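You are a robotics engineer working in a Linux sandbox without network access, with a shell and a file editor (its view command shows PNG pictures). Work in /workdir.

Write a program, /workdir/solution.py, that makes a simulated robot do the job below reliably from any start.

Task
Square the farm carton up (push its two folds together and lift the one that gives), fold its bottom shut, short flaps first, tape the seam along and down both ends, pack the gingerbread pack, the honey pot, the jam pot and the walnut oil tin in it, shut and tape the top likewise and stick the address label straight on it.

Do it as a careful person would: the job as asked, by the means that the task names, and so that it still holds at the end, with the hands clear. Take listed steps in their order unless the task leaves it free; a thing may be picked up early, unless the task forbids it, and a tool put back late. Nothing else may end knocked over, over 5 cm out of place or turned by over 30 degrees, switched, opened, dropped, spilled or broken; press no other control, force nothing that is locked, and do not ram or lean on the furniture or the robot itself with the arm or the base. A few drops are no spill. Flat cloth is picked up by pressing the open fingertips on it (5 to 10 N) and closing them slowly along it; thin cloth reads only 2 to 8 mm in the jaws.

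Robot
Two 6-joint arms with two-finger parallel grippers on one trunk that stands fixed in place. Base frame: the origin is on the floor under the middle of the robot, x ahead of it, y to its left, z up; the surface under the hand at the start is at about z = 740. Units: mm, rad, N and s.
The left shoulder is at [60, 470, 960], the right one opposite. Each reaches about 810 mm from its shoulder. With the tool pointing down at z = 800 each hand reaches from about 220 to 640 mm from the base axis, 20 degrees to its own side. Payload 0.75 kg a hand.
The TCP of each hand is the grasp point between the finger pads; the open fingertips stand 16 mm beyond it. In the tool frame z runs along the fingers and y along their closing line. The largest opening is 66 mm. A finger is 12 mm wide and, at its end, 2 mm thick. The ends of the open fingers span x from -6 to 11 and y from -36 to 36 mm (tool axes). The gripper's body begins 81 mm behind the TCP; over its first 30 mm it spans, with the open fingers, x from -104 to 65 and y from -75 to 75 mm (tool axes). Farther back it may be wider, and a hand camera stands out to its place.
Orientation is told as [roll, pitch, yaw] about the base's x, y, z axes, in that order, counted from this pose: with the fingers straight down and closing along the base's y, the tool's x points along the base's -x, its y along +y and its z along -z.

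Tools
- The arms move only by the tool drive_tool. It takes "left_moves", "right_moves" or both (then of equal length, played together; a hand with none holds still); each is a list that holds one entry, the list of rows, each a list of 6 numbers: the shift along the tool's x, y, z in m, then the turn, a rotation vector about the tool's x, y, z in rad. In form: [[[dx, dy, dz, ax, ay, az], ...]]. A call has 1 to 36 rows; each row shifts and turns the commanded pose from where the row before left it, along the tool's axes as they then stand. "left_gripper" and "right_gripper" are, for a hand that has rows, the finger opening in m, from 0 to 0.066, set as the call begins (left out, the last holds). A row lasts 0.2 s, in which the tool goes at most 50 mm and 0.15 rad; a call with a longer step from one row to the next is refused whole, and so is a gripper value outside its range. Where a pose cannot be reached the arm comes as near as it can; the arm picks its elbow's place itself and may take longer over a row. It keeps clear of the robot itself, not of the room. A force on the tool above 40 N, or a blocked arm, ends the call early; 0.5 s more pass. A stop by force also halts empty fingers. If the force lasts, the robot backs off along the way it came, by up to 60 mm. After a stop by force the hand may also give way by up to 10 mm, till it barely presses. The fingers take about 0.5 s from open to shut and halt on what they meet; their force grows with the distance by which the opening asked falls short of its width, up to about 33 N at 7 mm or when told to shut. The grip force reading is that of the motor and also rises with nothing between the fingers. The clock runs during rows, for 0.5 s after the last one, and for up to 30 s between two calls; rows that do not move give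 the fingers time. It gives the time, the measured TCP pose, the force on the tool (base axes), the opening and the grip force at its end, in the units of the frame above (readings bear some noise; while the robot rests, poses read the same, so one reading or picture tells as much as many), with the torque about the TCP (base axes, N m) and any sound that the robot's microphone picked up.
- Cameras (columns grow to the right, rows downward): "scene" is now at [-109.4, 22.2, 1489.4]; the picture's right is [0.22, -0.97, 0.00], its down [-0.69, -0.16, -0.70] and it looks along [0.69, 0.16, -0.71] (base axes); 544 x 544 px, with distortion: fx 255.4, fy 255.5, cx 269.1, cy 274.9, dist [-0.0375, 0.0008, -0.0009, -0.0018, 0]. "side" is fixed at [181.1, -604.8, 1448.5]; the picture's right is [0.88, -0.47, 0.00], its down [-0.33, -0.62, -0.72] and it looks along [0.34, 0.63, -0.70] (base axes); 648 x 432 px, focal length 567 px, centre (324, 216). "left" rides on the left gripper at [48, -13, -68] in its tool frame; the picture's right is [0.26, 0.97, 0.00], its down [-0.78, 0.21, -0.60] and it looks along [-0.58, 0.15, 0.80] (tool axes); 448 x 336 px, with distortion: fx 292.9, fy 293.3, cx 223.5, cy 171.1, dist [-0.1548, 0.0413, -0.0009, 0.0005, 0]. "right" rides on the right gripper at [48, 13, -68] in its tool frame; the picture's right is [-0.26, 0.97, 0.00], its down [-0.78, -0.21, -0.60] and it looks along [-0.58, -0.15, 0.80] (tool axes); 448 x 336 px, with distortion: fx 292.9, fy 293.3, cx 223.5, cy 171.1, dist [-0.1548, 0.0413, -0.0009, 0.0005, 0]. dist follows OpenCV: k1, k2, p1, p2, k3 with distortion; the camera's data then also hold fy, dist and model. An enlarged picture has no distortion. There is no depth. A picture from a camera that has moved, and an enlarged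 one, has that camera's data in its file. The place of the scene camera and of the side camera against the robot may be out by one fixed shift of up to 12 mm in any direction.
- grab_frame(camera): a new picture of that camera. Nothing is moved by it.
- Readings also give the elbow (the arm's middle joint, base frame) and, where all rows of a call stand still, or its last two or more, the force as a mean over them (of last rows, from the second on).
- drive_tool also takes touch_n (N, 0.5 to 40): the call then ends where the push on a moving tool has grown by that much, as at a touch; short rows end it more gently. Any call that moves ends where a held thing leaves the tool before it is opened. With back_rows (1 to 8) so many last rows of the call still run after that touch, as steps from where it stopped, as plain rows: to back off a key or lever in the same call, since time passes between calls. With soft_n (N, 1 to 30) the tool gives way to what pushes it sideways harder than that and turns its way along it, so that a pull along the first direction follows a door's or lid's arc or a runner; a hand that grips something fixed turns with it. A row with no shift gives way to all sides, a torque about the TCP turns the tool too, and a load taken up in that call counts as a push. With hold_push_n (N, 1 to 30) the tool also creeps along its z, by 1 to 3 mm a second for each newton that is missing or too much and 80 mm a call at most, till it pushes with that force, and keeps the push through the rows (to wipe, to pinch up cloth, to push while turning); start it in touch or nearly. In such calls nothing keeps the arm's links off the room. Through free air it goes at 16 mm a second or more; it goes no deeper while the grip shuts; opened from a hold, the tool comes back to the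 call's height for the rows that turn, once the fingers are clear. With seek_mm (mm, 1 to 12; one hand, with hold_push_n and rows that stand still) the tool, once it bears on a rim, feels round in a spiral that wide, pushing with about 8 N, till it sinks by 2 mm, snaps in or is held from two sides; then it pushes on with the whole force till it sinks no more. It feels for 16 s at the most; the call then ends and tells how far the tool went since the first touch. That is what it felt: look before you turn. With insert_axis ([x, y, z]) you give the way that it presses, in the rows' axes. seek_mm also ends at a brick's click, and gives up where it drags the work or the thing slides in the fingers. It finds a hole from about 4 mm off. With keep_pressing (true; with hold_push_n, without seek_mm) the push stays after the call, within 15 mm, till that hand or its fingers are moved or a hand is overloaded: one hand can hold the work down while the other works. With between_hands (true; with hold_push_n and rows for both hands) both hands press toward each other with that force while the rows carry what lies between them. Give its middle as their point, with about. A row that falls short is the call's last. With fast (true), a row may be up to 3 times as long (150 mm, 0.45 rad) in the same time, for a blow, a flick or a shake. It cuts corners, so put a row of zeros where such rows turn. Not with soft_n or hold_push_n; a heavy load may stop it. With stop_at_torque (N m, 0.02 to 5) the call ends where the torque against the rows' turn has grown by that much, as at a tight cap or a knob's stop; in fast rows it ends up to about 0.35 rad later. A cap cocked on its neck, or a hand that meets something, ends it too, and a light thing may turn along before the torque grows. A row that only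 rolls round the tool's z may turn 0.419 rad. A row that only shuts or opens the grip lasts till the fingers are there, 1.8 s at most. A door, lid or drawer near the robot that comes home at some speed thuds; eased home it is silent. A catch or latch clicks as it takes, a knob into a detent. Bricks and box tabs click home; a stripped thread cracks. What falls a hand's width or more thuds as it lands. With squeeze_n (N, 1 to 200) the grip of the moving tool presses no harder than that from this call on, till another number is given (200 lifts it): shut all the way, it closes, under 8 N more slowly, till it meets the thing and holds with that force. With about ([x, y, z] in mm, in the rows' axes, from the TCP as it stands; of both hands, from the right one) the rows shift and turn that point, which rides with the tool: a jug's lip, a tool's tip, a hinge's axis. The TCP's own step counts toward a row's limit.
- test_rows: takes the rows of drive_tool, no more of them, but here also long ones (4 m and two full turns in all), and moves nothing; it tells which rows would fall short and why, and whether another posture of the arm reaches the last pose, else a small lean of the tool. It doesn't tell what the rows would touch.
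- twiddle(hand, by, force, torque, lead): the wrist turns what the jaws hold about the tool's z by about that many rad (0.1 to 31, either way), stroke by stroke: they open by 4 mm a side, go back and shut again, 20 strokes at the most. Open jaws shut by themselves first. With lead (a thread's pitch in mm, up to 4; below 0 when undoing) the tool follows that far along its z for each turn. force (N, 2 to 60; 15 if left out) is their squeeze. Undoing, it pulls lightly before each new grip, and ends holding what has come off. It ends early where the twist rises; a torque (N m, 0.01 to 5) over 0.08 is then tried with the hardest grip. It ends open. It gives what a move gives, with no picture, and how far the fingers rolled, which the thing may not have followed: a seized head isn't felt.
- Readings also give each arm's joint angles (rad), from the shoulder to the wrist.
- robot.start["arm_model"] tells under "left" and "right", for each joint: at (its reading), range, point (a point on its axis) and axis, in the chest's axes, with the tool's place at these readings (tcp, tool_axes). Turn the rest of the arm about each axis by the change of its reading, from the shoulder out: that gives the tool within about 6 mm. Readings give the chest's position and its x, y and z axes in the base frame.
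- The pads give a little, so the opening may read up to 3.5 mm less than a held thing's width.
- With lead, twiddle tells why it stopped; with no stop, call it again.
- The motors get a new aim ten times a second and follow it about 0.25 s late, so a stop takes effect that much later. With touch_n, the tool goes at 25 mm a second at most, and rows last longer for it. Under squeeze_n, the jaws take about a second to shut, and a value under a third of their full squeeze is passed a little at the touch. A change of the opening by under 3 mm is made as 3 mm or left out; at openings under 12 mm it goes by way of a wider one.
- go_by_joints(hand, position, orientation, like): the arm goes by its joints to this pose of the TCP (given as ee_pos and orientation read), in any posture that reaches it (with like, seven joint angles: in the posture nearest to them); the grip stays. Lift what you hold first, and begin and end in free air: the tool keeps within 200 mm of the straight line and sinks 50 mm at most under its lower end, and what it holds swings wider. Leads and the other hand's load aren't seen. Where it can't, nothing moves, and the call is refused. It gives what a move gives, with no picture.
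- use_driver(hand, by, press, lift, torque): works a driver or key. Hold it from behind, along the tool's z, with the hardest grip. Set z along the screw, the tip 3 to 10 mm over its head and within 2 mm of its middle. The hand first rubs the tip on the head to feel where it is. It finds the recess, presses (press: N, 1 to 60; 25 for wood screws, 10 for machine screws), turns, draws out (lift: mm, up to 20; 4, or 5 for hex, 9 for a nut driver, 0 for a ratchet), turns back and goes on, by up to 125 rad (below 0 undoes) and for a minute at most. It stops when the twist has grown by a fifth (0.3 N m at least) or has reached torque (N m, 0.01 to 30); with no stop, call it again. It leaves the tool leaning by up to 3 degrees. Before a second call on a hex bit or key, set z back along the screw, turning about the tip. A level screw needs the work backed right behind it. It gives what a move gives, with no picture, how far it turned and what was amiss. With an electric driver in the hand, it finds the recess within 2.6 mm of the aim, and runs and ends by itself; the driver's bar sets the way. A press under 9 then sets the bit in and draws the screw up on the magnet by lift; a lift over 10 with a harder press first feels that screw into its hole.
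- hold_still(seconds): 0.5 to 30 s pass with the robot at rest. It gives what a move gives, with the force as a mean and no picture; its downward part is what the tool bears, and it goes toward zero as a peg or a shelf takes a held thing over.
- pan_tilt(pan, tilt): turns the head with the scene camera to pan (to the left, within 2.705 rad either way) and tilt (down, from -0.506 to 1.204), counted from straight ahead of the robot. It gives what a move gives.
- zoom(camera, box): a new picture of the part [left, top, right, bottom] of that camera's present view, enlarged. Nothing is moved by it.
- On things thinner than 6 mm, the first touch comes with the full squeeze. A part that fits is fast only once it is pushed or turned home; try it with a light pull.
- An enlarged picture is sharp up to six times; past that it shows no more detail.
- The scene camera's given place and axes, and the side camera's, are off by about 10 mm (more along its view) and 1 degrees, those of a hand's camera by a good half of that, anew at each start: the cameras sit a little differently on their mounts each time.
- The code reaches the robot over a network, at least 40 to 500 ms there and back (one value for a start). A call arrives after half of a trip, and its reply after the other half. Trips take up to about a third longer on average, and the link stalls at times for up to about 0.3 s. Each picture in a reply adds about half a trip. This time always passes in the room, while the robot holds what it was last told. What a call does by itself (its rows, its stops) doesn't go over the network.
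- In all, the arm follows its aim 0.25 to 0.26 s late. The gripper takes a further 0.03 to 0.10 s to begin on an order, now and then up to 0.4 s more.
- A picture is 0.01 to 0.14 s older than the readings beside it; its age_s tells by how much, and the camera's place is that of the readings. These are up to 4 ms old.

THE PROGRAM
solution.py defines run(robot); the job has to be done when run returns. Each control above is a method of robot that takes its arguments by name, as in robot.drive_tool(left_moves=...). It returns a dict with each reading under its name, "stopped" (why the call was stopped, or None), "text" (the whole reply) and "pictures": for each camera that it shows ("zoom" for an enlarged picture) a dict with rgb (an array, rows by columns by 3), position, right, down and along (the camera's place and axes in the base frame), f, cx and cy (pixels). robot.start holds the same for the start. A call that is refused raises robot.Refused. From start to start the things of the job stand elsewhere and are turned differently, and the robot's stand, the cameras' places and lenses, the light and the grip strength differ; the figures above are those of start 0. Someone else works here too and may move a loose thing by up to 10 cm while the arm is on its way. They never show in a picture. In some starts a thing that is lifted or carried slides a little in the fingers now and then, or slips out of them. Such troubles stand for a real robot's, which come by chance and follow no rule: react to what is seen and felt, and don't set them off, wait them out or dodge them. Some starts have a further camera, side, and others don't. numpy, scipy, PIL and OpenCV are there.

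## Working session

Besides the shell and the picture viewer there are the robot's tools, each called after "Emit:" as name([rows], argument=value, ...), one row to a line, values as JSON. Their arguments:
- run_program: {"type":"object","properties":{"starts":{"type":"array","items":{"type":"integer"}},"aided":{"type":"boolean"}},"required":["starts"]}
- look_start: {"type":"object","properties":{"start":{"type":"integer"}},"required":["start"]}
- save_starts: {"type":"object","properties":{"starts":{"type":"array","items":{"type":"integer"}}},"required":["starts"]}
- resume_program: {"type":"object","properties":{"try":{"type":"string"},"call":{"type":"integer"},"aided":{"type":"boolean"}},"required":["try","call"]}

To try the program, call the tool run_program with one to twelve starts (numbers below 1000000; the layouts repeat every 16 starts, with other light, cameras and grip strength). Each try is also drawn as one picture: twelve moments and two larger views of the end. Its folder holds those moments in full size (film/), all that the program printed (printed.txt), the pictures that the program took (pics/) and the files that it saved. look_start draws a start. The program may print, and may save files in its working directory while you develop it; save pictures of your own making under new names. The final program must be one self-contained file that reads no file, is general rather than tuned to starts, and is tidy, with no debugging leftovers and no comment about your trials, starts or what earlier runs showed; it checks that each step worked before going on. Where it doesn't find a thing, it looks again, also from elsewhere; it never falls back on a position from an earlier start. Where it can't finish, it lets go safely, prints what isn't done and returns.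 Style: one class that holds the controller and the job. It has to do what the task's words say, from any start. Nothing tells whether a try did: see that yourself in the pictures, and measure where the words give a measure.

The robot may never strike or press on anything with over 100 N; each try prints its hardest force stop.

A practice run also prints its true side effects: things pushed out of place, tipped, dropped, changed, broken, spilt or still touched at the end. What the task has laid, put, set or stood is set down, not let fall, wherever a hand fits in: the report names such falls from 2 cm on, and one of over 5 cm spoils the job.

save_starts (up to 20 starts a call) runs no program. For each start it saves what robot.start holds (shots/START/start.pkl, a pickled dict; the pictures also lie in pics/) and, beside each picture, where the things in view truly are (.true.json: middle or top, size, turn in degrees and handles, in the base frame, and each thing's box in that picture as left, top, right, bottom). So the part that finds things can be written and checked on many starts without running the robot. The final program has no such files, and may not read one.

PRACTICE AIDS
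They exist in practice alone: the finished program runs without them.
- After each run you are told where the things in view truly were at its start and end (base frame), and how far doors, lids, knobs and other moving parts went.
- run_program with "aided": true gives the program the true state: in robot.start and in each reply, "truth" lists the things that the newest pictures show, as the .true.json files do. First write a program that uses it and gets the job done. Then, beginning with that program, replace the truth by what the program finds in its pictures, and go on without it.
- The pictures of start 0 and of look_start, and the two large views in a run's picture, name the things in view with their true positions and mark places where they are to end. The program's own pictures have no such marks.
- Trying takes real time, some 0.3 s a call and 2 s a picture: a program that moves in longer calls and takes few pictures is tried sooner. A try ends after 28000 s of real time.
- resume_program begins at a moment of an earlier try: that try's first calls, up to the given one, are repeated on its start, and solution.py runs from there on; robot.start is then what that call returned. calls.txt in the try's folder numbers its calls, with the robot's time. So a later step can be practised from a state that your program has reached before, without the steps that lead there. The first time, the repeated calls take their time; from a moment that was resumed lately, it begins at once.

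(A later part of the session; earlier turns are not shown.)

```bash
cd /workdir; cat sol/b_see.py sol/c_find.py sol/c_fold.py sol/d_room.py
```

```text
def project(picture, points):
    local = (np.asarray(points, float) - picture["pose"][:3, 3]) @ picture["pose"][:3, :3]
    return local[..., :2] / local[..., 2:] * picture["f"] + (picture["cx"], picture["cy"])


def on_level(picture, pixels, z):
    """Where the rays through these pixels meet the height z."""
    flat = (np.asarray(pixels, float) - (picture["cx"], picture["cy"])) / picture["f"]
    rays = np.concatenate([flat, np.ones_like(flat[..., :1])], -1) @ picture["pose"][:3, :3].T
    eye = picture["pose"][:3, 3]
    return eye + rays * (z - eye[2]) / rays[..., 2:]


def sample(image, pixels):
    pixels = np.asarray(pixels, np.float32)
    flat = pixels.reshape(len(pixels), -1, 2)
    return cv2.remap(image, flat, None, cv2.INTER_LINEAR, borderValue=np.nan).reshape(pixels.shape[:-1])


def prism(lower, upper):
    """The side faces between two rings of points."""
    lower, upper = np.asarray(lower, float), np.asarray(upper, float)
    return np.stack([lower, np.roll(lower, -1, 0), np.roll(upper, -1, 0), upper], 1)


def rectangle(x0, x1, y0, y1, z):
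    return np.array([(x0, y0, z), (x1, y0, z), (x1, y1, z), (x0, y1, z)], float)


def block(x0, x1, y0, y1, z0, z1):
    return np.concatenate([rectangle(x0, x1, y0, y1, z0), rectangle(x0, x1, y0, y1, z1)])


def drum(x, y, radius, z0, z1):
    return np.array([(x + radius * cos(a), y + radius * sin(a), z) for z in (z0, z1) for a in range(0, 360, 20)])


def shape(*parts):
    """Convex parts, each given by its corners, as one array."""
    return np.array([np.resize(part, (max(map(len, parts)), 3)) for part in parts])


def paint(picture, parts):
    """Where these convex parts cover the picture."""
    mask = np.zeros(picture["rgb"].shape[:2], np.uint8)
    for corners in np.round(project(picture, parts).clip(-2000, 2000) * 16).astype(np.int32):
        cv2.fillConvexPoly(mask, cv2.convexHull(corners), 1, shift=4)
    return mask


def outline(picture, faces, spacing=5.0):
    """Points on the faces' outline in the picture: (corner, next corner, share between them), and the way out."""
    corners = project(picture, faces).reshape(-1, 2)
    first = np.arange(len(corners))
    second = first - first % 4 + (first + 1) % 4
    counts = (np.linalg.norm(corners[second] - corners, axis=1) / spacing).astype(int)
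    first, second = np.repeat(first, counts), np.repeat(second, counts)
    share = np.concatenate([(np.arange(count) + 0.5) / count for count in counts])[:, None]
    along = corners[second] - corners[first]
    pixels = corners[first] + share * along
    normal = along[:, ::-1] * (1, -1) / np.linalg.norm(along, axis=1, keepdims=True)
    mask = paint(picture, faces).astype(np.float32)
    way = sample(mask, pixels - 1.6 * normal) - sample(mask, pixels + 1.6 * normal)
    keep = np.abs(way) > 0.7
    return first[keep], second[keep], share[keep], (normal * np.sign(way)[:, None])[keep]


def between(faces, first, second, share):
    corners = faces.reshape(-1, 3)
    return corners[first] + share * (corners[second] - corners[first])


def find_edges(image, pixels, normals, reach):
    """How far along each normal the image drops by a clear step, which is 1 or more; nan where it doesn't."""
    steps = np.arange(-reach - 3, reach + 4)
    profile = sample(image, pixels[:, None] + steps[:, None] * normals[:, None])
    drop = profile[:, :-4] + profile[:, 1:-3] / 2 - profile[:, 3:-1] / 2 - profile[:, 4:]
    before, at, after = drop[:, :-2] / 1.5, drop[:, 1:-1] / 1.5, drop[:, 2:] / 1.5
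    good = (at > 1) & (at >= before) & (at > after)
    best = np.argmax(np.where(good, np.minimum(at, 2) - np.abs(steps[3:-3]) / reach, -np.inf), axis=1)
    before, at, after, good = (values[np.arange(len(best)), best] for values in (before, at, after, good))
    return np.where(good, steps[3:-3][best] + (after - before) / np.maximum(2 * (2 * at - before - after), 1e-6), np.nan)


def shift_scores(image, pixels, normals, reach):
    """For each shift of an outline in the picture, up to `reach`, the share of it that lies on clear steps."""
    padded = np.pad(image, reach + 8, constant_values=np.nan)
    size = 2 * reach + 1
    score = np.zeros((size, size), np.float32)
    for pixel, normal in zip(np.clip(pixels, 0, np.array(image.shape[::-1]) - 1), normals):
        (u, v), (s, t) = (np.round(pixel + way * normal).astype(int) + 8 for way in (-2.5, 2.5))
        score += np.nan_to_num(np.clip(padded[v:v + size, u:u + size] - padded[t:t + size, s:s + size], -1, 1))
    return score / max(1, len(pixels))


def finger_ends(width):
    """The last 30 mm of both fingers, in the tool frame."""
    return np.concatenate([prism(rectangle(-1.4, 8.9, s * width / 2, s * (width / 2 + 1.2), 16),
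                                 rectangle(-12.3, 14.5, s * (width / 2 + 3.1), s * (width / 2 + 15), -14))
                           for s in (1, -1)])


def darkness(picture):
    return -np.minimum(picture["rgb"].max(2), 1.0) / 0.14


# Ranges of hue, saturation and brightness, all against the table's grey.
COLOURS = {
    "grey": [(-180, 180, 0, 0.16, 0.68, 1.4)],
    "white": [(-180, 180, 0, 0.2, 1.45, 9)],
    "dark": [(-180, 180, 0, 0.3, 0, 0.66)],
    "card": [(48, 70, 0.26, 0.64, 0.4, 1.7)],
    "shaded card": [(40, 72, 0.3, 0.75, 0.12, 0.4)],
    "tape": [(42, 70, 0.7, 9, 0.4, 9)],
    "orange": [(25, 48, 0.25, 9, 0.4, 9), (48, 56, 0.6, 9, 0.4, 9), (56, 62, 0.6, 9, 1.42, 9)],
    "yellow": [(73, 92, 0.55, 9, 0.95, 9)],
    "purple": [(-60, -22, 0.35, 9, 0.45, 9)],
    "green": [(98, 170, 0.13, 9, 0.2, 1.3)],
    "ink": [(78, 170, 0.15, 9, 0.3, 1.3)],
    "red": [(-8, 24, 0.6, 9, 0.4, 9)],
}

# How things are told: the colour, the parts that have it, and the turn after which they look the same.
LOOKS = {
    "gingerbread pack": ("orange", shape(block(-59, 59, -23, 23, 0, 43)), 180),
    "walnut oil tin": ("green", shape(block(-22.5, 22.5, -13.7, 13.7, 1, 60)), 180),
    "honey pot": ("yellow", shape(drum(0, 0, 24.4, 48, 58)), 0),
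    "jam pot": ("purple", shape(drum(0, 0, 24.4, 48, 58)), 0),
    "tape gun": ("red", shape(drum(35, 11, 37.5, 56, 56), block(-151, -26, -25, -3, 11, 47)), 360),
    "label": ("white", shape(rectangle(-50, 50, -32, 32, 75)), 180),
    "poster": ("white", shape(apply(turn("y", -63.5), rectangle(0, 302, -210, 210, 0))), 360),
    "flat carton": ("card", shape(block(-136, 136, -190, 190, 0, 10)), 180),
}

# What tells the two ways round apart: the feeder behind the label, the print on the carton's long wall.
MARKS = {"label": (("dark",), shape(block(-26, 92, -60, 60, 0, 75))),
         "flat carton": (("ink", "red"), shape(rectangle(-50, 50, -180, -10, 10)))}


def tint(picture):
    """The picture as hue, saturation and brightness."""
    if "tint" not in picture:
        red, green, blue = np.log(picture["rgb"] + 0.02).transpose(2, 0, 1)
        picture["tint"] = np.dstack([np.degrees(np.arctan2(green - blue, red - green)),
                                     np.hypot(green - blue, red - green), picture["rgb"].max(2)])
    return picture["tint"]


def coloured(picture, *names):
    return np.any([cv2.inRange(tint(picture), span[::2], span[1::2]) for name in names for span in COLOURS[name]], 0)


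def evidence_for(picture, own):
    """For each pixel: 1 where it is the thing's own, -1 on the table or the poster, a little less than 0 elsewhere."""
    against = np.where(coloured(picture, "grey", "white"), -1.0, np.where(coloured(picture, "dark"), 0.0, -0.3))
    return cv2.GaussianBlur(np.where(own, 1.0, against).astype(np.float32), (0, 0), 1.5)


def fit_shape(picture, evidence, parts_of, start, steps, rounds=(1, 0.3)):
    """The numbers near `start` for which the parts cover the most evidence, and how much they cover."""
    def loss(scaled):
        mask = paint(picture, parts_of(scaled * steps))
        return -cv2.mean(evidence, mask)[0] * cv2.countNonZero(mask)

    scaled = np.divide(start, steps)
    for size in rounds:
        simplex = np.vstack([scaled, scaled + size * np.eye(len(steps))])
        best = minimize(loss, scaled, method="Nelder-Mead",
                        options={"initial_simplex": simplex, "xatol": size / 25, "fatol": np.inf})
        scaled = best.x
    return scaled * steps, -best.fun


def agreement(picture, own, parts):
    """How well the parts and the coloured patches that they touch match, from 0 to 1; dark pixels may hide them."""
    mask = paint(picture, parts) > 0
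    patches = cv2.connectedComponents(np.uint8(own))[1]
    counts = np.bincount(patches[mask & own], minlength=patches.max() + 1)
    touched = (counts > 0.1 * counts.sum())[patches]
    hidden = mask & ~own & coloured(picture, "dark")
    return (mask & own).sum() / max(1, ((mask | touched) & ~hidden).sum() + 0.25 * hidden.sum())


def own_pixels(picture, colour, largest=np.inf):
    """The patches of that colour, each filled out to its hull, so that the print on them is included."""
    size = int(picture["f"] / 200) | 1
    own = cv2.morphologyEx(cv2.medianBlur(np.uint8(coloured(picture, colour)), 5), cv2.MORPH_CLOSE, np.ones((size, size)))
    for contour in cv2.findContours(own, cv2.RETR_EXTERNAL, cv2.CHAIN_APPROX_SIMPLE)[0]:
        if cv2.contourArea(contour) < largest:
            cv2.fillConvexPoly(own, cv2.convexHull(contour), 1)
    return own > 0


def find_thing(picture, name, near=None):
    """The thing's pose on the table and how well it matches; the search starts at `near` or at each patch."""
    colour, parts, period = LOOKS[name]
    middle = parts[0].mean(0)
    own = own_pixels(picture, colour, 3 * (np.ptp(parts[0], axis=0).max() * picture["f"] / 750) ** 2)
    starts = []
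    if near is None:
        _, _, stats, centres = cv2.connectedComponentsWithStats(np.uint8(own))
        for area, centre in zip(stats[1:, 4], on_level(picture, centres[1:], TABLE + middle[2])):
            expected = paint(picture, parts[:1] - middle + centre).sum()
            if 150 < centre[0] < 950 and abs(centre[1]) < 750 and 0.25 * expected < area < 2.5 * expected:
                starts += [[place(*centre[:2], TABLE, yaw) @ shift(*-middle[:2]) for yaw in range(0, period or 1, 30)]]
    else:
        starts = [[near]]
    evidence, found = evidence_for(picture, own), []
    steps = np.array([np.ptp(parts[0], axis=0).max() / 10] * 2 + [10] * (period > 0))

    def parts_of(numbers):
        return apply(place(*numbers[:2], TABLE, *numbers[2:]), parts)

    for poses in starts:
        tries = [fit_shape(picture, evidence, parts_of, (*pose[:2, 3], yaw_of(pose))[:len(steps)], steps, (1,))
                 for pose in poses]
        numbers = fit_shape(picture, evidence, parts_of, max(tries, key=lambda fit: fit[1])[0], steps, (0.5, 0.15))[0]
        found.append((place(*numbers[:2], TABLE, *numbers[2:]), agreement(picture, own, parts_of(numbers))))
    pose, match = max(found, key=lambda fit: fit[1], default=(None, 0.0))
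    if name in MARKS and match:
        colours, mark = MARKS[name]
        marked = coloured(picture, *colours)
        pose = max(pose, pose @ turn("z", 180), key=lambda way: marked[paint(picture, apply(way, mark)) > 0].sum())
    return pose, match


# The carton's own frame has x along the seam and z toward the end that is worked on. For each way that it
# stands: that frame over its place on the table, and how far the flaps at the other end stand out.
POSTURES = {"on its side": (shift(WALL / 2, 0, 2) @ turn("z", -90) @ turn("x", 90), FLAP),
            "bottom up": (shift(z=FLAP), FLAP),
            "on its end": (shift(WALL / 2, 0, LONG + 3) @ turn("y", -90), 2),
            "upright": (shift(z=2), 2)}

# The flaps: left, right, far and near. Their angles count inward from straight.
FLAP_HINGES = [turn("z", yaw) @ shift(out, 0, z) for yaw, out, z in
               ((90, WIDE + 2, WALL + 2), (-90, WIDE + 2, WALL + 2), (0, LONG + 1.5, WALL - 2), (180, LONG + 1.5, WALL - 2))]
FLAP_SHAPES = [block(-1.5, 1.5, -half, half, 0, FLAP) for half in (LONG, LONG, WIDE - 2, WIDE - 2)]
OPEN, SPLAYED, SHUT = (0, 0, 0, 0), (-50, -50, 0, 0), (90, 90, 90, 90)
Carton = namedtuple("Carton", "posture pose corner flaps match")


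def carton_parts(carton):
    """The body and the four flaps; `corner` is the angle between the walls."""
    frame, legs = POSTURES[carton.posture]
    skew = np.eye(4)
    skew[:2, 1] = cos(carton.corner), sin(carton.corner)
    parts = [block(-LONG - 2.5, LONG + 2.5, -WIDE - 3, WIDE + 3, -legs, WALL + 1)]
    parts += [apply(hinge @ turn("y", -angle), flap) for hinge, flap, angle in zip(FLAP_HINGES, FLAP_SHAPES, carton.flaps)]
    return apply(carton.pose @ frame @ skew @ shift(y=(WIDE + 2) * (carton.posture == "on its side")), parts)


def fit_carton(picture, evidence, carton):
    """Fits the place, the skew and the flaps in turn. What the outline doesn't show stays as it was expected."""
    expected, area = carton, paint(picture, carton_parts(carton)).sum()

    def placed(numbers):
        return carton._replace(pose=place(*numbers[:2], TABLE, numbers[2]), corner=[*numbers, carton.corner][3])

    def worth(flaps):
        mask = paint(picture, carton_parts(carton._replace(flaps=flaps)))
        return evidence[mask > 0].sum() - area * 2e-5 * np.square(np.subtract(flaps, expected.flaps)).sum()

    limp = POSTURES[carton.posture][1] == FLAP and min(carton.flaps[2:]) < 80
    for count, size in ((3, 2), (3 + limp, 0.5), (3 + limp, 0.15)):
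        start = (*carton.pose[:2, 3], yaw_of(carton.pose), carton.corner)[:count]
        carton = placed(fit_shape(picture, evidence, lambda numbers: carton_parts(placed(numbers)), start,
                                  np.array([12, 12, 6, 8][:count]), (size,))[0])
        for i in np.flatnonzero(np.less(expected.flaps, 80)):
            angles = expected.flaps[i] + np.arange(-16, 17)
            carton = carton._replace(flaps=max(((*carton.flaps[:i], angle, *carton.flaps[i + 1:])
                                                for angle in angles), key=worth))
    mask = paint(picture, carton_parts(carton)) > 0
    patches = cv2.connectedComponents(np.uint8(evidence > 0.5))[1]
    joined = (patches > 0) & np.isin(patches, patches[mask])
    wrong = (joined & ~mask).sum() + (mask & (evidence < -0.8)).sum()
    return carton._replace(match=1 - wrong / max(1, joined.sum()))


# The red and the orange parts of the tape gun, from its roller: the handle, the roll, and the tape round the roller.
GUN_PARTS = shape(block(-292, -160, 24, 46, -17, 17), drum(-106, 61, 56, -24, 24),
                  np.concatenate([drum(0, 0, 12.5, -24, 24), block(-70, -68, 80, 82, -24, 24)]))


def fit_gun(picture, evidence, tool, grip):
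    """The tool's pose in the frame of the gun that it holds: the gun may have turned and slid from `grip`."""
    def moved(numbers):
        pivot, twist, along, across = numbers
        handle = shift(*grip[:3, 3])
        return handle @ shift(along, 0, across) @ turn("y", pivot) @ turn("z", twist) @ inv(handle) @ grip

    def parts_of(numbers):
        return apply(tool @ inv(moved(numbers)), GUN_PARTS)

    numbers, covered = fit_shape(picture, evidence, parts_of, np.zeros(4), np.array([4, 4, 8, 6]), (1, 0.5, 0.15))
    return moved(numbers), covered / max(1, paint(picture, parts_of(numbers)).sum())


# The room that things take up, as blocks about their poses on the table.
BULK = {name: [(-size[0] / 2, size[0] / 2, -size[1] / 2, size[1] / 2, -20, size[2])] for name, (_, size, *_) in GOODS.items()}
BULK.update({
    "tape gun": [(-153, -20, -30, 0, -20, 48), (-21, 91, -45, 66, -20, 58), (60, 155, -63, -20, -20, 58)],
    "label": [(-26, 92, -60, 60, -20, 75), (-50, 50, -32, 32, 70, 76)],
    "poster": [(max(0, z) / 2 - 4, 185, -210, 210, z - 20, z + 20) for z in range(0, 270, 20)],
    "carton": [(-LONG - 3, LONG + 3, -WIDE - 3, WIDE + 3, -20, WALL + 4)],
    "platform": [(-300, 180, -620, 620, 75, 93)],
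})


def lattice(x0, x1, y0, y1, z0, z1, spacing=22):
    axes = [np.linspace(a, b, int(np.ceil((b - a) / spacing)) + 1) for a, b in ((x0, x1), (y0, y1), (z0, z1))]
    return np.stack(np.meshgrid(*axes), -1).reshape(-1, 3)


def hand_points(opening=0.0):
    """Points all over a hand, in the tool frame: the fingers, their rail, and the cameras on either side."""
    fingers = [(x * (6 + 0.3 * back), side * (opening / 2 + 1 + y * 0.4 * back), 16 - back)
               for back in range(0, 80, 15) for x in (-1, 0, 1) for y in (0, 1) for side in (1, -1)]
    return np.concatenate([fingers, lattice(-20, 20, -77, 77, -103, -73), lattice(38, 66, -25, 25, -92, -62),
                           lattice(-115, -60, -22, 22, -142, -95)])


def gap(points, things):
    """How far the nearest of the points is from the things (name: pose); below 0 if it is inside."""
    nearest = np.inf
    for name, pose in things.items():
        blocks = np.array(BULK[name], float)
        local = apply(inv(pose), points).reshape(-1, 1, 3)
        beyond = np.maximum(blocks[:, ::2] - local, local - blocks[:, 1::2])
        nearest = min(nearest, (np.linalg.norm(beyond.clip(0), axis=2) + beyond.max(2).clip(None, 0)).min())
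    return nearest


def swept(poses, points):
    return np.concatenate([apply(pose, points) for pose in poses])


def distance(a, b):
    return np.linalg.norm(a[:3, 3] - b[:3, 3])


FLAT_POINTS = lattice(-136, 136, -190, 190, 5, 5)

# More than enough to cover a hand (tool frame) and a forearm (frame of its roll joint) in a picture.
HAND_COVER = shape(block(-25, 25, -45, 45, -75, 16), block(-28, 28, -82, 82, -108, -68),
                   block(-120, 70, -30, 30, -150, -60), block(-42, 42, -42, 42, -240, -100))
FOREARM_COVER = shape(block(-42, 42, -42, 42, -330, 30))
```

```bash
cd /workdir; cat sol/n_calibrate.py sol/o_clear.py
```

```text
    # ---------------------------------------------------------------- seeing

    def look(self, centre, radius):
        """An enlarged picture of the scene camera round a point, its colours relative to the table's grey."""
        view = true_view(self.errors, self.scene)
        size = view["rgb"].shape[1::-1]
        half = min(int(radius * view["f"] / apply(inv(view["pose"]), centre)[2]), min(size) // 2)
        u, v = np.clip(project(view, centre), half, np.subtract(size, half)).astype(int).tolist()
        picture = self.call("zoom", camera="scene", box=[u - half, v - half, u + half, v + half])["pictures"]["zoom"]
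        colours = cv2.GaussianBlur(picture["rgb"].astype(np.float32), (0, 0), 0.7) / self.grey
        return true_view(self.errors, dict(picture, rgb=colours))

    def park(self, *hands):
        for hand in hands:
            self.swing(hand, place(330, SIDE[hand] * 470, 1130) @ DOWN, USUAL_POSTURE)

    def aim_head(self):
        """Turns the head to the table, where it stays, and takes the table's commonest colour as its grey."""
        self.call("pan_tilt", pan=-0.05, tilt=0.9)
        self.park(*SIDE)
        self.scene = self.call("grab_frame", camera="scene")["pictures"]["scene"]
        picture = self.look((420, 0, TABLE), 500)
        grid = [(x, y, TABLE) for x in range(260, 640, 8) for y in range(-480, 481, 8)]
        u, v = np.clip(project(picture, grid), 0, np.subtract(picture["rgb"].shape[1::-1], 1)).astype(int).T
        colours = np.log(picture["rgb"][v, u] + 1)
        tints = colours - colours.mean(1, keepdims=True)
        alike = [np.linalg.norm(tints - tint, axis=1) < 0.05 for tint in tints[::23]]
        self.grey = np.exp(np.median(colours[max(alike, key=np.sum)], axis=0))

    def match_fingers(self, hand, joints, width, picture, reach):
        """Points on the outline of the fingers (tool frame), the way out and where they are seen; or None."""
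        picture, tool, faces = true_view(self.errors, picture), true_tool(self.errors, hand, joints), finger_ends(width)
        *where, normals = outline(picture, apply(tool, faces), 3)
        points = between(faces, *where)
        points, normals = points[points[:, 2] > -12], normals[points[:, 2] > -12]
        pixels, image = project(picture, apply(tool, points)), darkness(picture)
        fingers, play = (points[:, 1] > 0, points[:, 1] < 0), np.ones((1 + reach // 6,) * 2)
        scores = [shift_scores(image, pixels[finger], normals[finger], reach) for finger in fingers]
        together = sum(cv2.dilate(score, play) for score in scores)
        near = cv2.dilate(np.uint8(together == together.max()), play)
        for finger, score in zip(fingers, scores):
            pixels[finger] += np.subtract(cv2.minMaxLoc(score, near)[3], reach)
        edges = find_edges(image, pixels, normals, 4)
        seen = np.isfinite(edges)
        if together.max() < 1.3 or seen.mean() < 0.6:
            return None
        return points[seen], normals[seen], (pixels + edges[:, None] * normals)[seen]

    def fit_errors(self, views, reach):
        """Fits the errors of the arms and the camera to pictures of the fingers; gives the hands of those that fit."""
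        found = [(view, self.match_fingers(*view, reach)) for view in views]
        found = [(*view, *match) for view, match in found if match]

        def misfits(errors):
            return [np.sum((project(true_view(errors, picture), apply(true_tool(errors, hand, joints), points)) - seen)
                           * normals, axis=1) for hand, joints, _, picture, points, normals, seen in found]

        def residuals(scaled):
            parts = misfits(ERROR_SPREAD @ scaled)
            return np.concatenate([part / np.sqrt(len(part) / 6) for part in parts] + [scaled / 2])

        start = np.linalg.solve(ERROR_SPREAD, self.errors)
        self.errors = ERROR_SPREAD @ least_squares(residuals, start, loss="soft_l1", f_scale=0.7, max_nfev=12).x
        return [view[0] for view, part in zip(found, misfits(self.errors)) if np.median(np.abs(part)) < 2]

    def calibrate(self):
        """Finds how far the arms and the camera are from where they are read, by looking at the fingertips."""
        self.grip(left=66, right=66)
        views = []
        for _ in range(2):
            for hand, side in SIDE.items():
                for x, y, z, lean, pitch, yaw in SHOWING:
                    self.swing(hand, place(x, side * y, z) @ turn("y", pitch) @ turn("x", -side * lean)
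                               @ turn("z", -side * yaw) @ TIP, USUAL_POSTURE)
                    picture = self.look(self.pose(hand)[:3, 3], 105)
                    views.append((hand, self.measured_joints(hand), self.width(hand), picture))
                self.park(hand)
            for reach in (150, 30, 6):
                fitting = self.fit_errors(views, reach)
            self.park(*SIDE)
            if all(fitting.count(hand) >= 6 for hand in SIDE):
                return
        raise Failed("the fingertips can't be made out")

    def views(self):
        """Pictures of the table: the whole, its halves, and at last what the hands' cameras see of it."""
        yield self.look((430, -50, TABLE), 720)
        for y in (250, -300):
            yield self.look((430, y, TABLE), 430)

    def look_closely(self, name, pose):
        parts = apply(pose, LOOKS[name][1]).reshape(-1, 3)
        picture = self.look((parts.min(0) + parts.max(0)) / 2, 70 + 0.7 * np.ptp(parts, axis=0).max())
        return find_thing(picture, name, pose)

    def find(self, name, overview=None):
        """Where a thing is now. It is looked for where it last was, then all over the table."""
        pose, match = self.look_closely(name, self.things[name]) if name in self.things else (None, 0)
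        for picture in itertools.chain([overview] * (overview is not None), self.views()) if match < 0.75 else ():
            pose, match = find_thing(picture, name)
            if match > 0.5:
                pose, match = self.look_closely(name, pose)
            if match >= 0.75:
                break
        if match < 0.75:
            raise Failed(f"the {name} can't be found")
        self.things[name] = pose
        return pose

    def survey(self):
        overview = next(self.views())
        for name in LOOKS:
            self.find(name, overview)

    def note_backdrop(self):
        """Notes what else has the carton's or the tape gun's colours: the poster's drawings, the floor."""
        picture = self.look((450, -40, 800), 480)
        flat = paint(picture, apply(self.things["flat carton"], shape(block(-146, 146, -200, 200, 0, 14))))
        alike = np.uint8(coloured(picture, "card", "shaded card", "tape", "red")) * (flat == 0)
        alike = cv2.dilate(cv2.morphologyEx(alike, cv2.MORPH_CLOSE, np.ones((3, 21))), np.ones((5, 5)))
        self.backdrop = dict(picture, alike=alike.astype(np.float32), rgb=None, tint=None)

    def obstacles(self, *but):
        return {name: pose for name, pose in self.things.items() if name in BULK and name not in but}

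    def can_follow(self, hand, poses, near=USUAL_POSTURE):
        """Whether the hand can go through these poses, with something to spare in each joint."""
        joints = None
        for a, b in zip(poses, poses[1:] or poses):
            for share in np.linspace(0, 1, 2 + int(np.linalg.norm(rotation_vector(inv(a) @ b)) / 0.3)):
                after = self.solve(hand, blend(a, b, share), near if joints is None else joints, 0.15)
                if after is None or after[2] < 0.5 or joints is not None and np.abs(after - joints).max() > 0.9:
                    return False
                joints = after
        return True

    # ---------------------------------------------------------------- making room

    def holds(self, name, pitches, any_side=False):
        """Ways to hold a thing from above, as tool poses in the thing's frame."""
        size = GOODS[name][1]
        step = 15 if size[0] == size[1] else 90 if any_side and size[0] < 55 else 180
        return [turn("z", yaw) @ shift(z=size[2] - 2) @ turn("y", pitch) @ DOWN @ shift(-2)
                for pitch in pitches for yaw in range(0, 360, step)]

    def grasp_room(self, name, grasp):
        """The room round the open hand at a grasp, or less than none if it can't get there."""
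        if not self.can_follow(GOODS[name][0], [shift(z=HOVER) @ grasp, grasp]):
            return -np.inf
        return gap(apply(grasp, hand_points(66)), self.obstacles(name))

    def pick(self, name, choose):
        """Lifts a thing by the hold that `choose` gives for its pose, and gives that hold."""
        hand, size, squeeze = GOODS[name][:3]
        for _ in range(5):
            pose = self.find(name)
            hold = choose(pose)
            grasp = pose @ hold
            self.swing(hand, shift(z=HOVER) @ grasp, USUAL_POSTURE)
            self.move(**{hand: shift(z=55) @ grasp}, grip={hand: 66})
            seen, match = self.look_closely(name, pose)
            if match < 0.6 or distance(seen, pose) > 7:
                self.move(**{hand: shift(z=HOVER) @ grasp})
                self.park(hand)
                continue
            with suppress(Stopped):
                self.move(**{hand: grasp}, step=12)
                self.move(**{hand: grasp}, grip={hand: 0}, wait=6, squeeze_n=squeeze)
                if abs(self.width(hand) + 2 - size[int(abs(hold[1, 1]) > 0.7)]) < 7:
                    self.move(**{hand: [shift(z=45) @ grasp, shift(z=HOVER) @ grasp]}, step=22)
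                    return hold
            self.grip(**{hand: 66})
            self.move(**{hand: shift(z=HOVER) @ grasp})
            self.park(hand)
        raise Failed(f"the {name} can't be picked up")

    def set_down(self, hand, grasp):
        self.move(**{hand: shift(z=14) @ grasp}, step=16)
        self.move(**{hand: shift(z=-3) @ grasp}, step=5, wait=1)
        self.move(**{hand: grasp}, grip={hand: min(66, self.width(hand) + 12)}, wait=3, squeeze_n=200)

    def move_aside(self, name, keep_clear):
        """Sets a thing down where it is out of the way and within easy reach."""
        hand, size = GOODS[name][:2]
        picture, others = next(self.views()), self.obstacles(name)
        bare = coloured(picture, "grey") | (paint(picture, apply(self.things[name], shape(block(*BULK[name][0])))) > 0)
        body, chosen = lattice(*BULK[name][0]), []

        def is_free(spot):
            return (gap(keep_clear, {name: spot}) > 15 and gap(apply(spot, body), others) > 30
                    and bare[paint(picture, apply(spot, shape(drum(0, 0, size[0] / 2 + 10, 0, 0)))) > 0].mean() > 0.8
                    and self.packing_holds(name, spot, BOX_SPOT, 15))

        def choose(pose):
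            spots = [place(x, SIDE[hand] * y, TABLE, yaw) for x in range(300, 560, 25) for y in range(180, 640, 25)
                     for yaw in (range(0, 360, 45) if size[0] != size[1] else [yaw_of(pose)])]
            spots.sort(key=lambda spot: distance(spot, pose) + distance(spot, place(340, SIDE[hand] * 330))
                       + abs(wrap(yaw_of(spot) - yaw_of(pose))) / 3)
            holds = [(self.grasp_room(name, pose @ hold), hold) for hold in self.holds(name, (0, -15, 15, -30, 30, -45, 45), True)]
            holds = [hold for room, hold in holds if room >= min(15, max(room for room, _ in holds)) and room > -5]
            for spot in filter(is_free, spots) if holds else ():
                for hold in holds:
                    if (self.grasp_room(name, spot @ hold) > 10 and self.can_follow(
                            hand, [shift(z=HOVER) @ pose @ hold, shift(z=HOVER) @ spot @ hold])):
                        chosen.append(spot)
                        return hold
            raise Failed(f"the {name} can't be moved aside")

        hold = self.pick(name, choose)
        grasp = chosen[-1] @ hold
        with suppress(Stopped):
            self.move(**{hand: shift(z=HOVER) @ grasp})
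            self.set_down(hand, grasp)
            self.move(**{hand: [grasp @ shift(z=-26), shift(z=HOVER) @ grasp]}, step=22)
            self.things[name] = chosen[-1]
        self.park(hand)
        self.find(name)

    def work_points(self, flat, along):
        """The room needed to square the carton up at `flat`, with the hands at `along` on its folds."""
        hands = [self.fold_pose(flat @ shift(along), side, y, 0, lean) for side, y, lean in ((1, 198, 43), (-1, -202, 32))]
        return np.concatenate([swept([flat, shift(z=68) @ flat], FLAT_POINTS), swept(hands, hand_points())])

    def plan_work(self, flat):
        """Where to square the carton up, clear of what has to stay put, and where to push on its folds."""
        fixed = self.obstacles(*GOODS)

        def cost(plan):
            goal, along = plan
            (x, y), points = goal[:2, 3], self.work_points(*plan)
            return (20 * max(0, 12 - gap(points, fixed)) + 2 * max(0, 400 - x) + max(0, x - 400) + abs(along + 10)
                    + 0.5 * abs(y + 100) + 0.2 * distance(goal, flat) + 3 * abs(yaw_of(goal))
                    + sum(20 for name in GOODS if gap(points, {name: self.things[name]}) < 10))

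        return min(((place(x, y, TABLE, yaw), along) for x in range(352, 425, 8) for y in range(-192, -9, 14)
                    for yaw in (-5, 0, 5) for along in (-40, -10, 20)), key=cost)

    def plan_drag(self, flat, goal):
        """Poses from `flat` to `goal`, on the least bent way that keeps clear of what has to stay put."""
        fixed = self.obstacles(*GOODS)
        count = 1 + int(abs(wrap(yaw_of(goal) - yaw_of(flat))) / 8 + distance(goal, flat) / 60)

        def way(bend):
            return [shift(*np.multiply(bend, np.sin(np.pi * share) ** 0.5)) @ blend(flat, goal, share)
                    for share in np.linspace(0, 1, count + 1)[1:-1]] + [goal]

        return way(min(((x, y) for x in range(-120, 1, 20) for y in range(-100, 101, 25)), key=lambda bend:
                       np.hypot(*bend) + 20 * max(0, 12 - gap(swept(way(bend), FLAT_POINTS), fixed))))

    def drag(self, way):
        """Presses on the flat carton with both hands' fingertips and slides it along."""
        def tips(hand, spot, z=11.0):
            return [shift(*apply(pose, (*spot, z))) @ turn("x", -SIDE[hand] * 20) @ TIP for pose in way]

        def works(hand, spot):
            return (self.can_follow(hand, [shift(z=HOVER) @ tips(hand, spot)[0]] + tips(hand, spot))
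                    and gap(swept(tips(hand, spot), hand_points()), self.obstacles()) > 12)

        spots = [(x, y) for x in range(-100, 101, 25) for y in (-150, -110, -70, -30, 0, 60, 105, 150)]
        chosen = {hand: next((spot for spot in sorted(spots, key=lambda spot: -min(
            side * pose[1, 3] for pose in tips(hand, spot))) if works(hand, spot)), None) for hand, side in SIDE.items()}
        if None in chosen.values():
            raise Failed("the flat carton is out of reach")
        left, right = (tips(hand, chosen[hand]) for hand in SIDE)
        if min(a[1, 3] - b[1, 3] for a, b in zip(left, right)) < 120:
            raise Failed("the flat carton is out of reach")
        self.swing("left", shift(z=HOVER) @ left[0], USUAL_POSTURE)
        self.swing("right", shift(z=HOVER) @ right[0], USUAL_POSTURE)
        self.move(shift(z=20) @ left[0], shift(z=20) @ right[0], grip={"left": 0, "right": 0})
        self.move(shift(z=-DRAG) @ left[0], shift(z=-DRAG) @ right[0], step=6, wait=1)
        self.move([shift(z=-DRAG) @ pose for pose in left], [shift(z=-DRAG) @ pose for pose in right], step=12, wait=1)
        self.move([shift(z=z) @ left[-1] for z in (20, HOVER)], [shift(z=z) @ right[-1] for z in (20, HOVER)], step=20)
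        self.park(*SIDE)

    def make_room(self):
        """Brings the flat carton to where both hands can work on it, and the goods out of the way."""
        goal, along = self.plan_work(self.things["flat carton"])
        room = min(10, gap(self.work_points(goal, along), self.obstacles(*GOODS)))
        for round_ in range(12):
            flat = self.find("flat carton")
            there = (distance(flat, goal) < 20 and abs(wrap(yaw_of(flat) - yaw_of(goal))) < 4
                     and flat[0, 3] > goal[0, 3] - 6 - round_
                     and gap(self.work_points(flat, along), self.obstacles(*GOODS)) > room - 4 - round_)
            way = [flat] if there else [flat] + self.plan_drag(flat, goal)
            keep_clear = np.concatenate([swept(way[1:] or way, FLAT_POINTS), self.work_points(way[-1], along), self.later_points()])
            crowded = [name for name in GOODS if gap(keep_clear, {name: self.things[name]}) < 10
                       or not self.packing_holds(name, self.things[name], BOX_SPOT)]
            for name in sorted(crowded, key=lambda name: gap(keep_clear, {name: self.things[name]})):
                self.move_aside(name, np.concatenate([keep_clear, apply(flat, FLAT_POINTS)]))
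            if there and not crowded:
                return flat, along
            if not crowded:
                self.drag([pose for pose in way if abs(wrap(yaw_of(pose) - yaw_of(flat))) < 48])
        raise Failed("the flat carton can't be brought within reach")

    def later_points(self):
        """The room needed for the standing carton and at the tape gun's handle."""
        grasp = self.gun_handle(self.things["tape gun"] @ GUN_ROLLER)
        return np.concatenate([apply(shift(z=TABLE), lattice(200, 520, -200, 150, 30, 30)), apply(grasp, hand_points(66))])
```

```bash
cd /workdir; grep -h -i "slip\|left the\|STOPPED" runs/*/printed.txt | cut -c1-150 | sed 's/#[0-9]* //' | sort | uniq -c | sort -rn | head -30; grep -l -i "no longer\|left the\|slip" runs/*/printed.txt; cat runs/107_start14/printed.txt | cut -c1-200; ls runs | wc -l; du -sh runs; df -h /workdir | tail -1
```

```text
      3   STOPPED stopped in row 7 (left hand): the force on the tool passed its limit at 46 N (the readings are from after the 
      3    STOPPED stopped in row 8 (left hand): the force on the tool passed its limit at 40 N (the readings are from after the stop); the commanded pose is 
      3    STOPPED stopped in row 4 (left hand): the force on the tool passed its limit at 40 N (the readings are from after the stop); the commanded pose is 
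      2 dict_keys(['stopped', 'text', 'time', 'left_ee_pos', 'left_orientation', 'left_wrist_force', 'left_moment', 'left_width', 'left_finger_force', 'left_j
      2 FAILED squared stopped in row 23 (right hand): the arm was blocked; the commanded pose is now the measured one ['square_up', 'overfold', 'move', 'move
      2   run/steps/square_up/overfold STOPPED in row 23 (right hand): the arm was blocked; the commanded pose is now the measure
      2   STOPPED stopped in row 9 (left hand): the force on the tool passed its limit at 40 N (the readings are from after the 
      2   STOPPED stopped in row 6 (left hand): the force on the tool passed its limit at 40 N (the readings are from after the 
      2   STOPPED stopped in row 5 (right hand): the held thing left the tool; the commanded pose is now the measured one
      2    STOPPED stopped in row 5 (left hand): the force on the tool passed its limit at 40 N (the readings are from after the stop); the commanded pose is 
      2    STOPPED stopped in row 3 (left hand): the force on the tool passed its limit at 40 N (the readings are from after the stop); the commanded pose is 
      2    STOPPED stopped in row 11 (left hand): the force on the tool passed its limit at 40 N (the readings are from after the stop); the commanded pose is
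      1 stopped in row 34 (right hand): the force on the tool passed its limit at 40 N (the readings are from after the stop); the commanded pose is now the m
      1 dict_keys(['stopped', 'text', 'taken', 'truth', 'pictures']) dict_keys(['scene'])
      1 FAILED taped stopped in row 4 (right hand): the force on the tool passed its limit at 40 N (the readings are from after the stop); the commanded pose 
      1 FAILED squared stopped in row 9 (right hand): the force on the tool passed its limit at 40 N (the readings are from ['square_up', 'pry_open', 'move', 
      1 FAILED over stopped in row 4 (left hand): the force on the tool passed its limit at 40 N (the readings are from after the stop); the commanded pose is
      1 == over 261   run/steps/pack_all/pack/pick/pick STOPPED in row 4 (left hand): the held thing left the tool; the commanded pose is now the 
      1 (30, 5, 24) stopped in row 3 (right hand): the force on the tool passed its limit at 40 N (the readings are from after the stop); the commanded pose i
      1   un/steps/turn_over/turn_upright/stand_up STOPPED in row 4 (left hand): the force on the tool passed its limit at 40 N (the readings
      1   square_up/make_room/move_aside/pick/pick STOPPED in row 6 (right hand): the held thing left the tool; the commanded pose is now the
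      1   run/trial STOPPED in row 3 (right hand): the force on the tool passed its limit at 40 N (the reading
      1   run/steps/tape/lay_tape STOPPED in row 4 (right hand): the force on the tool passed its limit at 40 N (the reading
      1   run/steps/square_up/pry_open STOPPED in row 9 (right hand): the force on the tool passed its limit at 40 N (the reading
      1   STOPPED stopped in row 9 (left hand): the force on the tool passed its limit at 47 N (the readings are from after the 
      1   STOPPED stopped in row 9 (left hand): the force on the tool passed its limit at 43 N (the readings are from after the 
      1   STOPPED stopped in row 8 (left hand): the force on the tool passed its limit at 47 N (the readings are from after the 
      1   STOPPED stopped in row 8 (left hand): the force on the tool passed its limit at 41 N (the readings are from after the 
      1   STOPPED stopped in row 7 (right hand): the force on the tool passed its limit at 42 N (the readings are from after the
      1   STOPPED stopped in row 7 (right hand): the force on the tool passed its limit at 40 N (the readings are from after the
runs/086_start0/printed.txt
runs/086_start7/printed.txt
runs/087_start0/printed.txt
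runs/093_start6/printed.txt
runs/107_start14/printed.txt
== cal 60   pry 102 114 (397,1,-2) 7.8 True (15)
== squared 123 == standing 138 == shut 201     gun (-182,33,-7) (1,27,2) (-5,1,0)
    wall -7 -0.9 21.9    wall 3 0.73 21.9    tape lies True
== taped 236 213:r 214:rr 215:rr 220:snap 221:rrr 222:r 223:r 224:r 225:snap
   261 pright (353,4,-11) 89 (2,1,-3,-1) 0.997 (-7,2) 
== over 261   #324 run/steps/pack_all/pack/pick/pick STOPPED in row 4 (left hand): the held thing left the tool; the commanded pose is now the 
== packed 343 == topshut 366     gun (-181,33,-5) (0,23,0) (-1,2,1)
    wall -7 -0.8 22.1    wall 7 0.96 22.1FAILED taped2 378:r 379:r 382:snap 390:r 391:r 392:snap the carton isn't seen upright ['tape', 'see_carton', 'see_carton']
#403 l p(330,472,1132) e(0,2,2) r(0,0,0) F(2,-1,-5) w0.0
#403 r p(332,-470,1132) e(2,0,2) r(0,0,0) F(9,0,5) w49.7
      ('(345,-87,797)', 170.0, 90)
135
2.4G	runs
/dev/vda        252G  3.9G   78G   5% /
```

```bash
cd /workdir; cp -r sol tmp/sol_0200; cat dev/dry2.py | head -60; cat tmp/all.py
```

```text
import sys,re,pickle,os,io,contextlib,runpy,glob,json,traceback
import numpy as np
src=open('/workdir/solution.py').read(); G=runpy.run_path('/workdir/solution.py')
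st=pickle.load(open('/workdir/shots/%s/start.pkl'%(sys.argv[1] if len(sys.argv)>1 else 12),'rb'))
st['truth']=[x for f in glob.glob('/workdir/shots/%s/pics/*.true.json'%(sys.argv[1] if len(sys.argv)>1 else 12)) for x in json.load(open(f))['things']]
class Fake:
    start=st; number=int(sys.argv[1])
    class Refused(Exception): pass
    def __getattr__(s,name):
        def f(**k):
            r={'stopped':None,'text':'','dry':1}
            if 'camera' in k: r['pictures']={k['camera']:st['pictures'][k['camera']],'zoom':st['pictures'][k['camera']]}
            return r
        return f
os.chdir('/workdir/tmp'); out=io.StringIO()
try:
    with contextlib.redirect_stdout(out): G['run'](Fake())
    print('dry ok')
except Exception as e:
    tb=traceback.extract_tb(e.__traceback__); print('DRY FAIL',repr(e),[f'{t.name}:{t.line[:70]}' for t in tb[1:4]])
if len(sys.argv)>2: print(out.getvalue())
m=re.search(r"Dev\(robot,'(\w+)','(\w+)'\)",src)
if m: print('resume',m[1],pickle.load(open(f'/workdir/runs/{m[1]}/marks.pkl','rb'))[m[2]][0])
# dry-run the whole job on all layouts; print failures and the worst strain of the named steps
import sys; names=sys.argv[1:]; sys.argv=sys.argv[:1]
exec(open('/workdir/dev/strain.py').read())
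for n in range(16):
    class Fake:
        start=pickle.load(open('/workdir/shots/12/start.pkl','rb')); number=n
        def __getattr__(s,name): return lambda **k:{'stopped':None,'text':'','pictures':{'scene':None}}
    d=S(Fake()); d.rec={}; d.stage=''; o=''
    d.park(*SIDE); d.carton=Carton('bottom up',TAPE_SPOT,90,SHUT,1); d.swing('left',d.seam_pose(d.upper_face(),-8),USUAL_POSTURE); L=pickle.load(open('/workdir/dev/lay.pkl','rb'))[n]
    try:
        with contextlib.redirect_stdout(io.StringIO()):
            d.tape(); d.carton=Carton('upright',BOX_SPOT,90,SHUT,1); o=d.plan_label(L['label']); d.stick_label()
    except Failed as e: o=f'{o} FAIL {e} {[f.name for f in traceback.extract_tb(e.__traceback__)][2:4]}'
    print(n,o,*[f"{who} F{max(v[0] for v in r.values()):.0f} m{min(v[1] for v in r.values()):.2f} g{min(v[2] for v in r.values()):.0f}" for (st,who),r in d.rec.items() if who in names])
```

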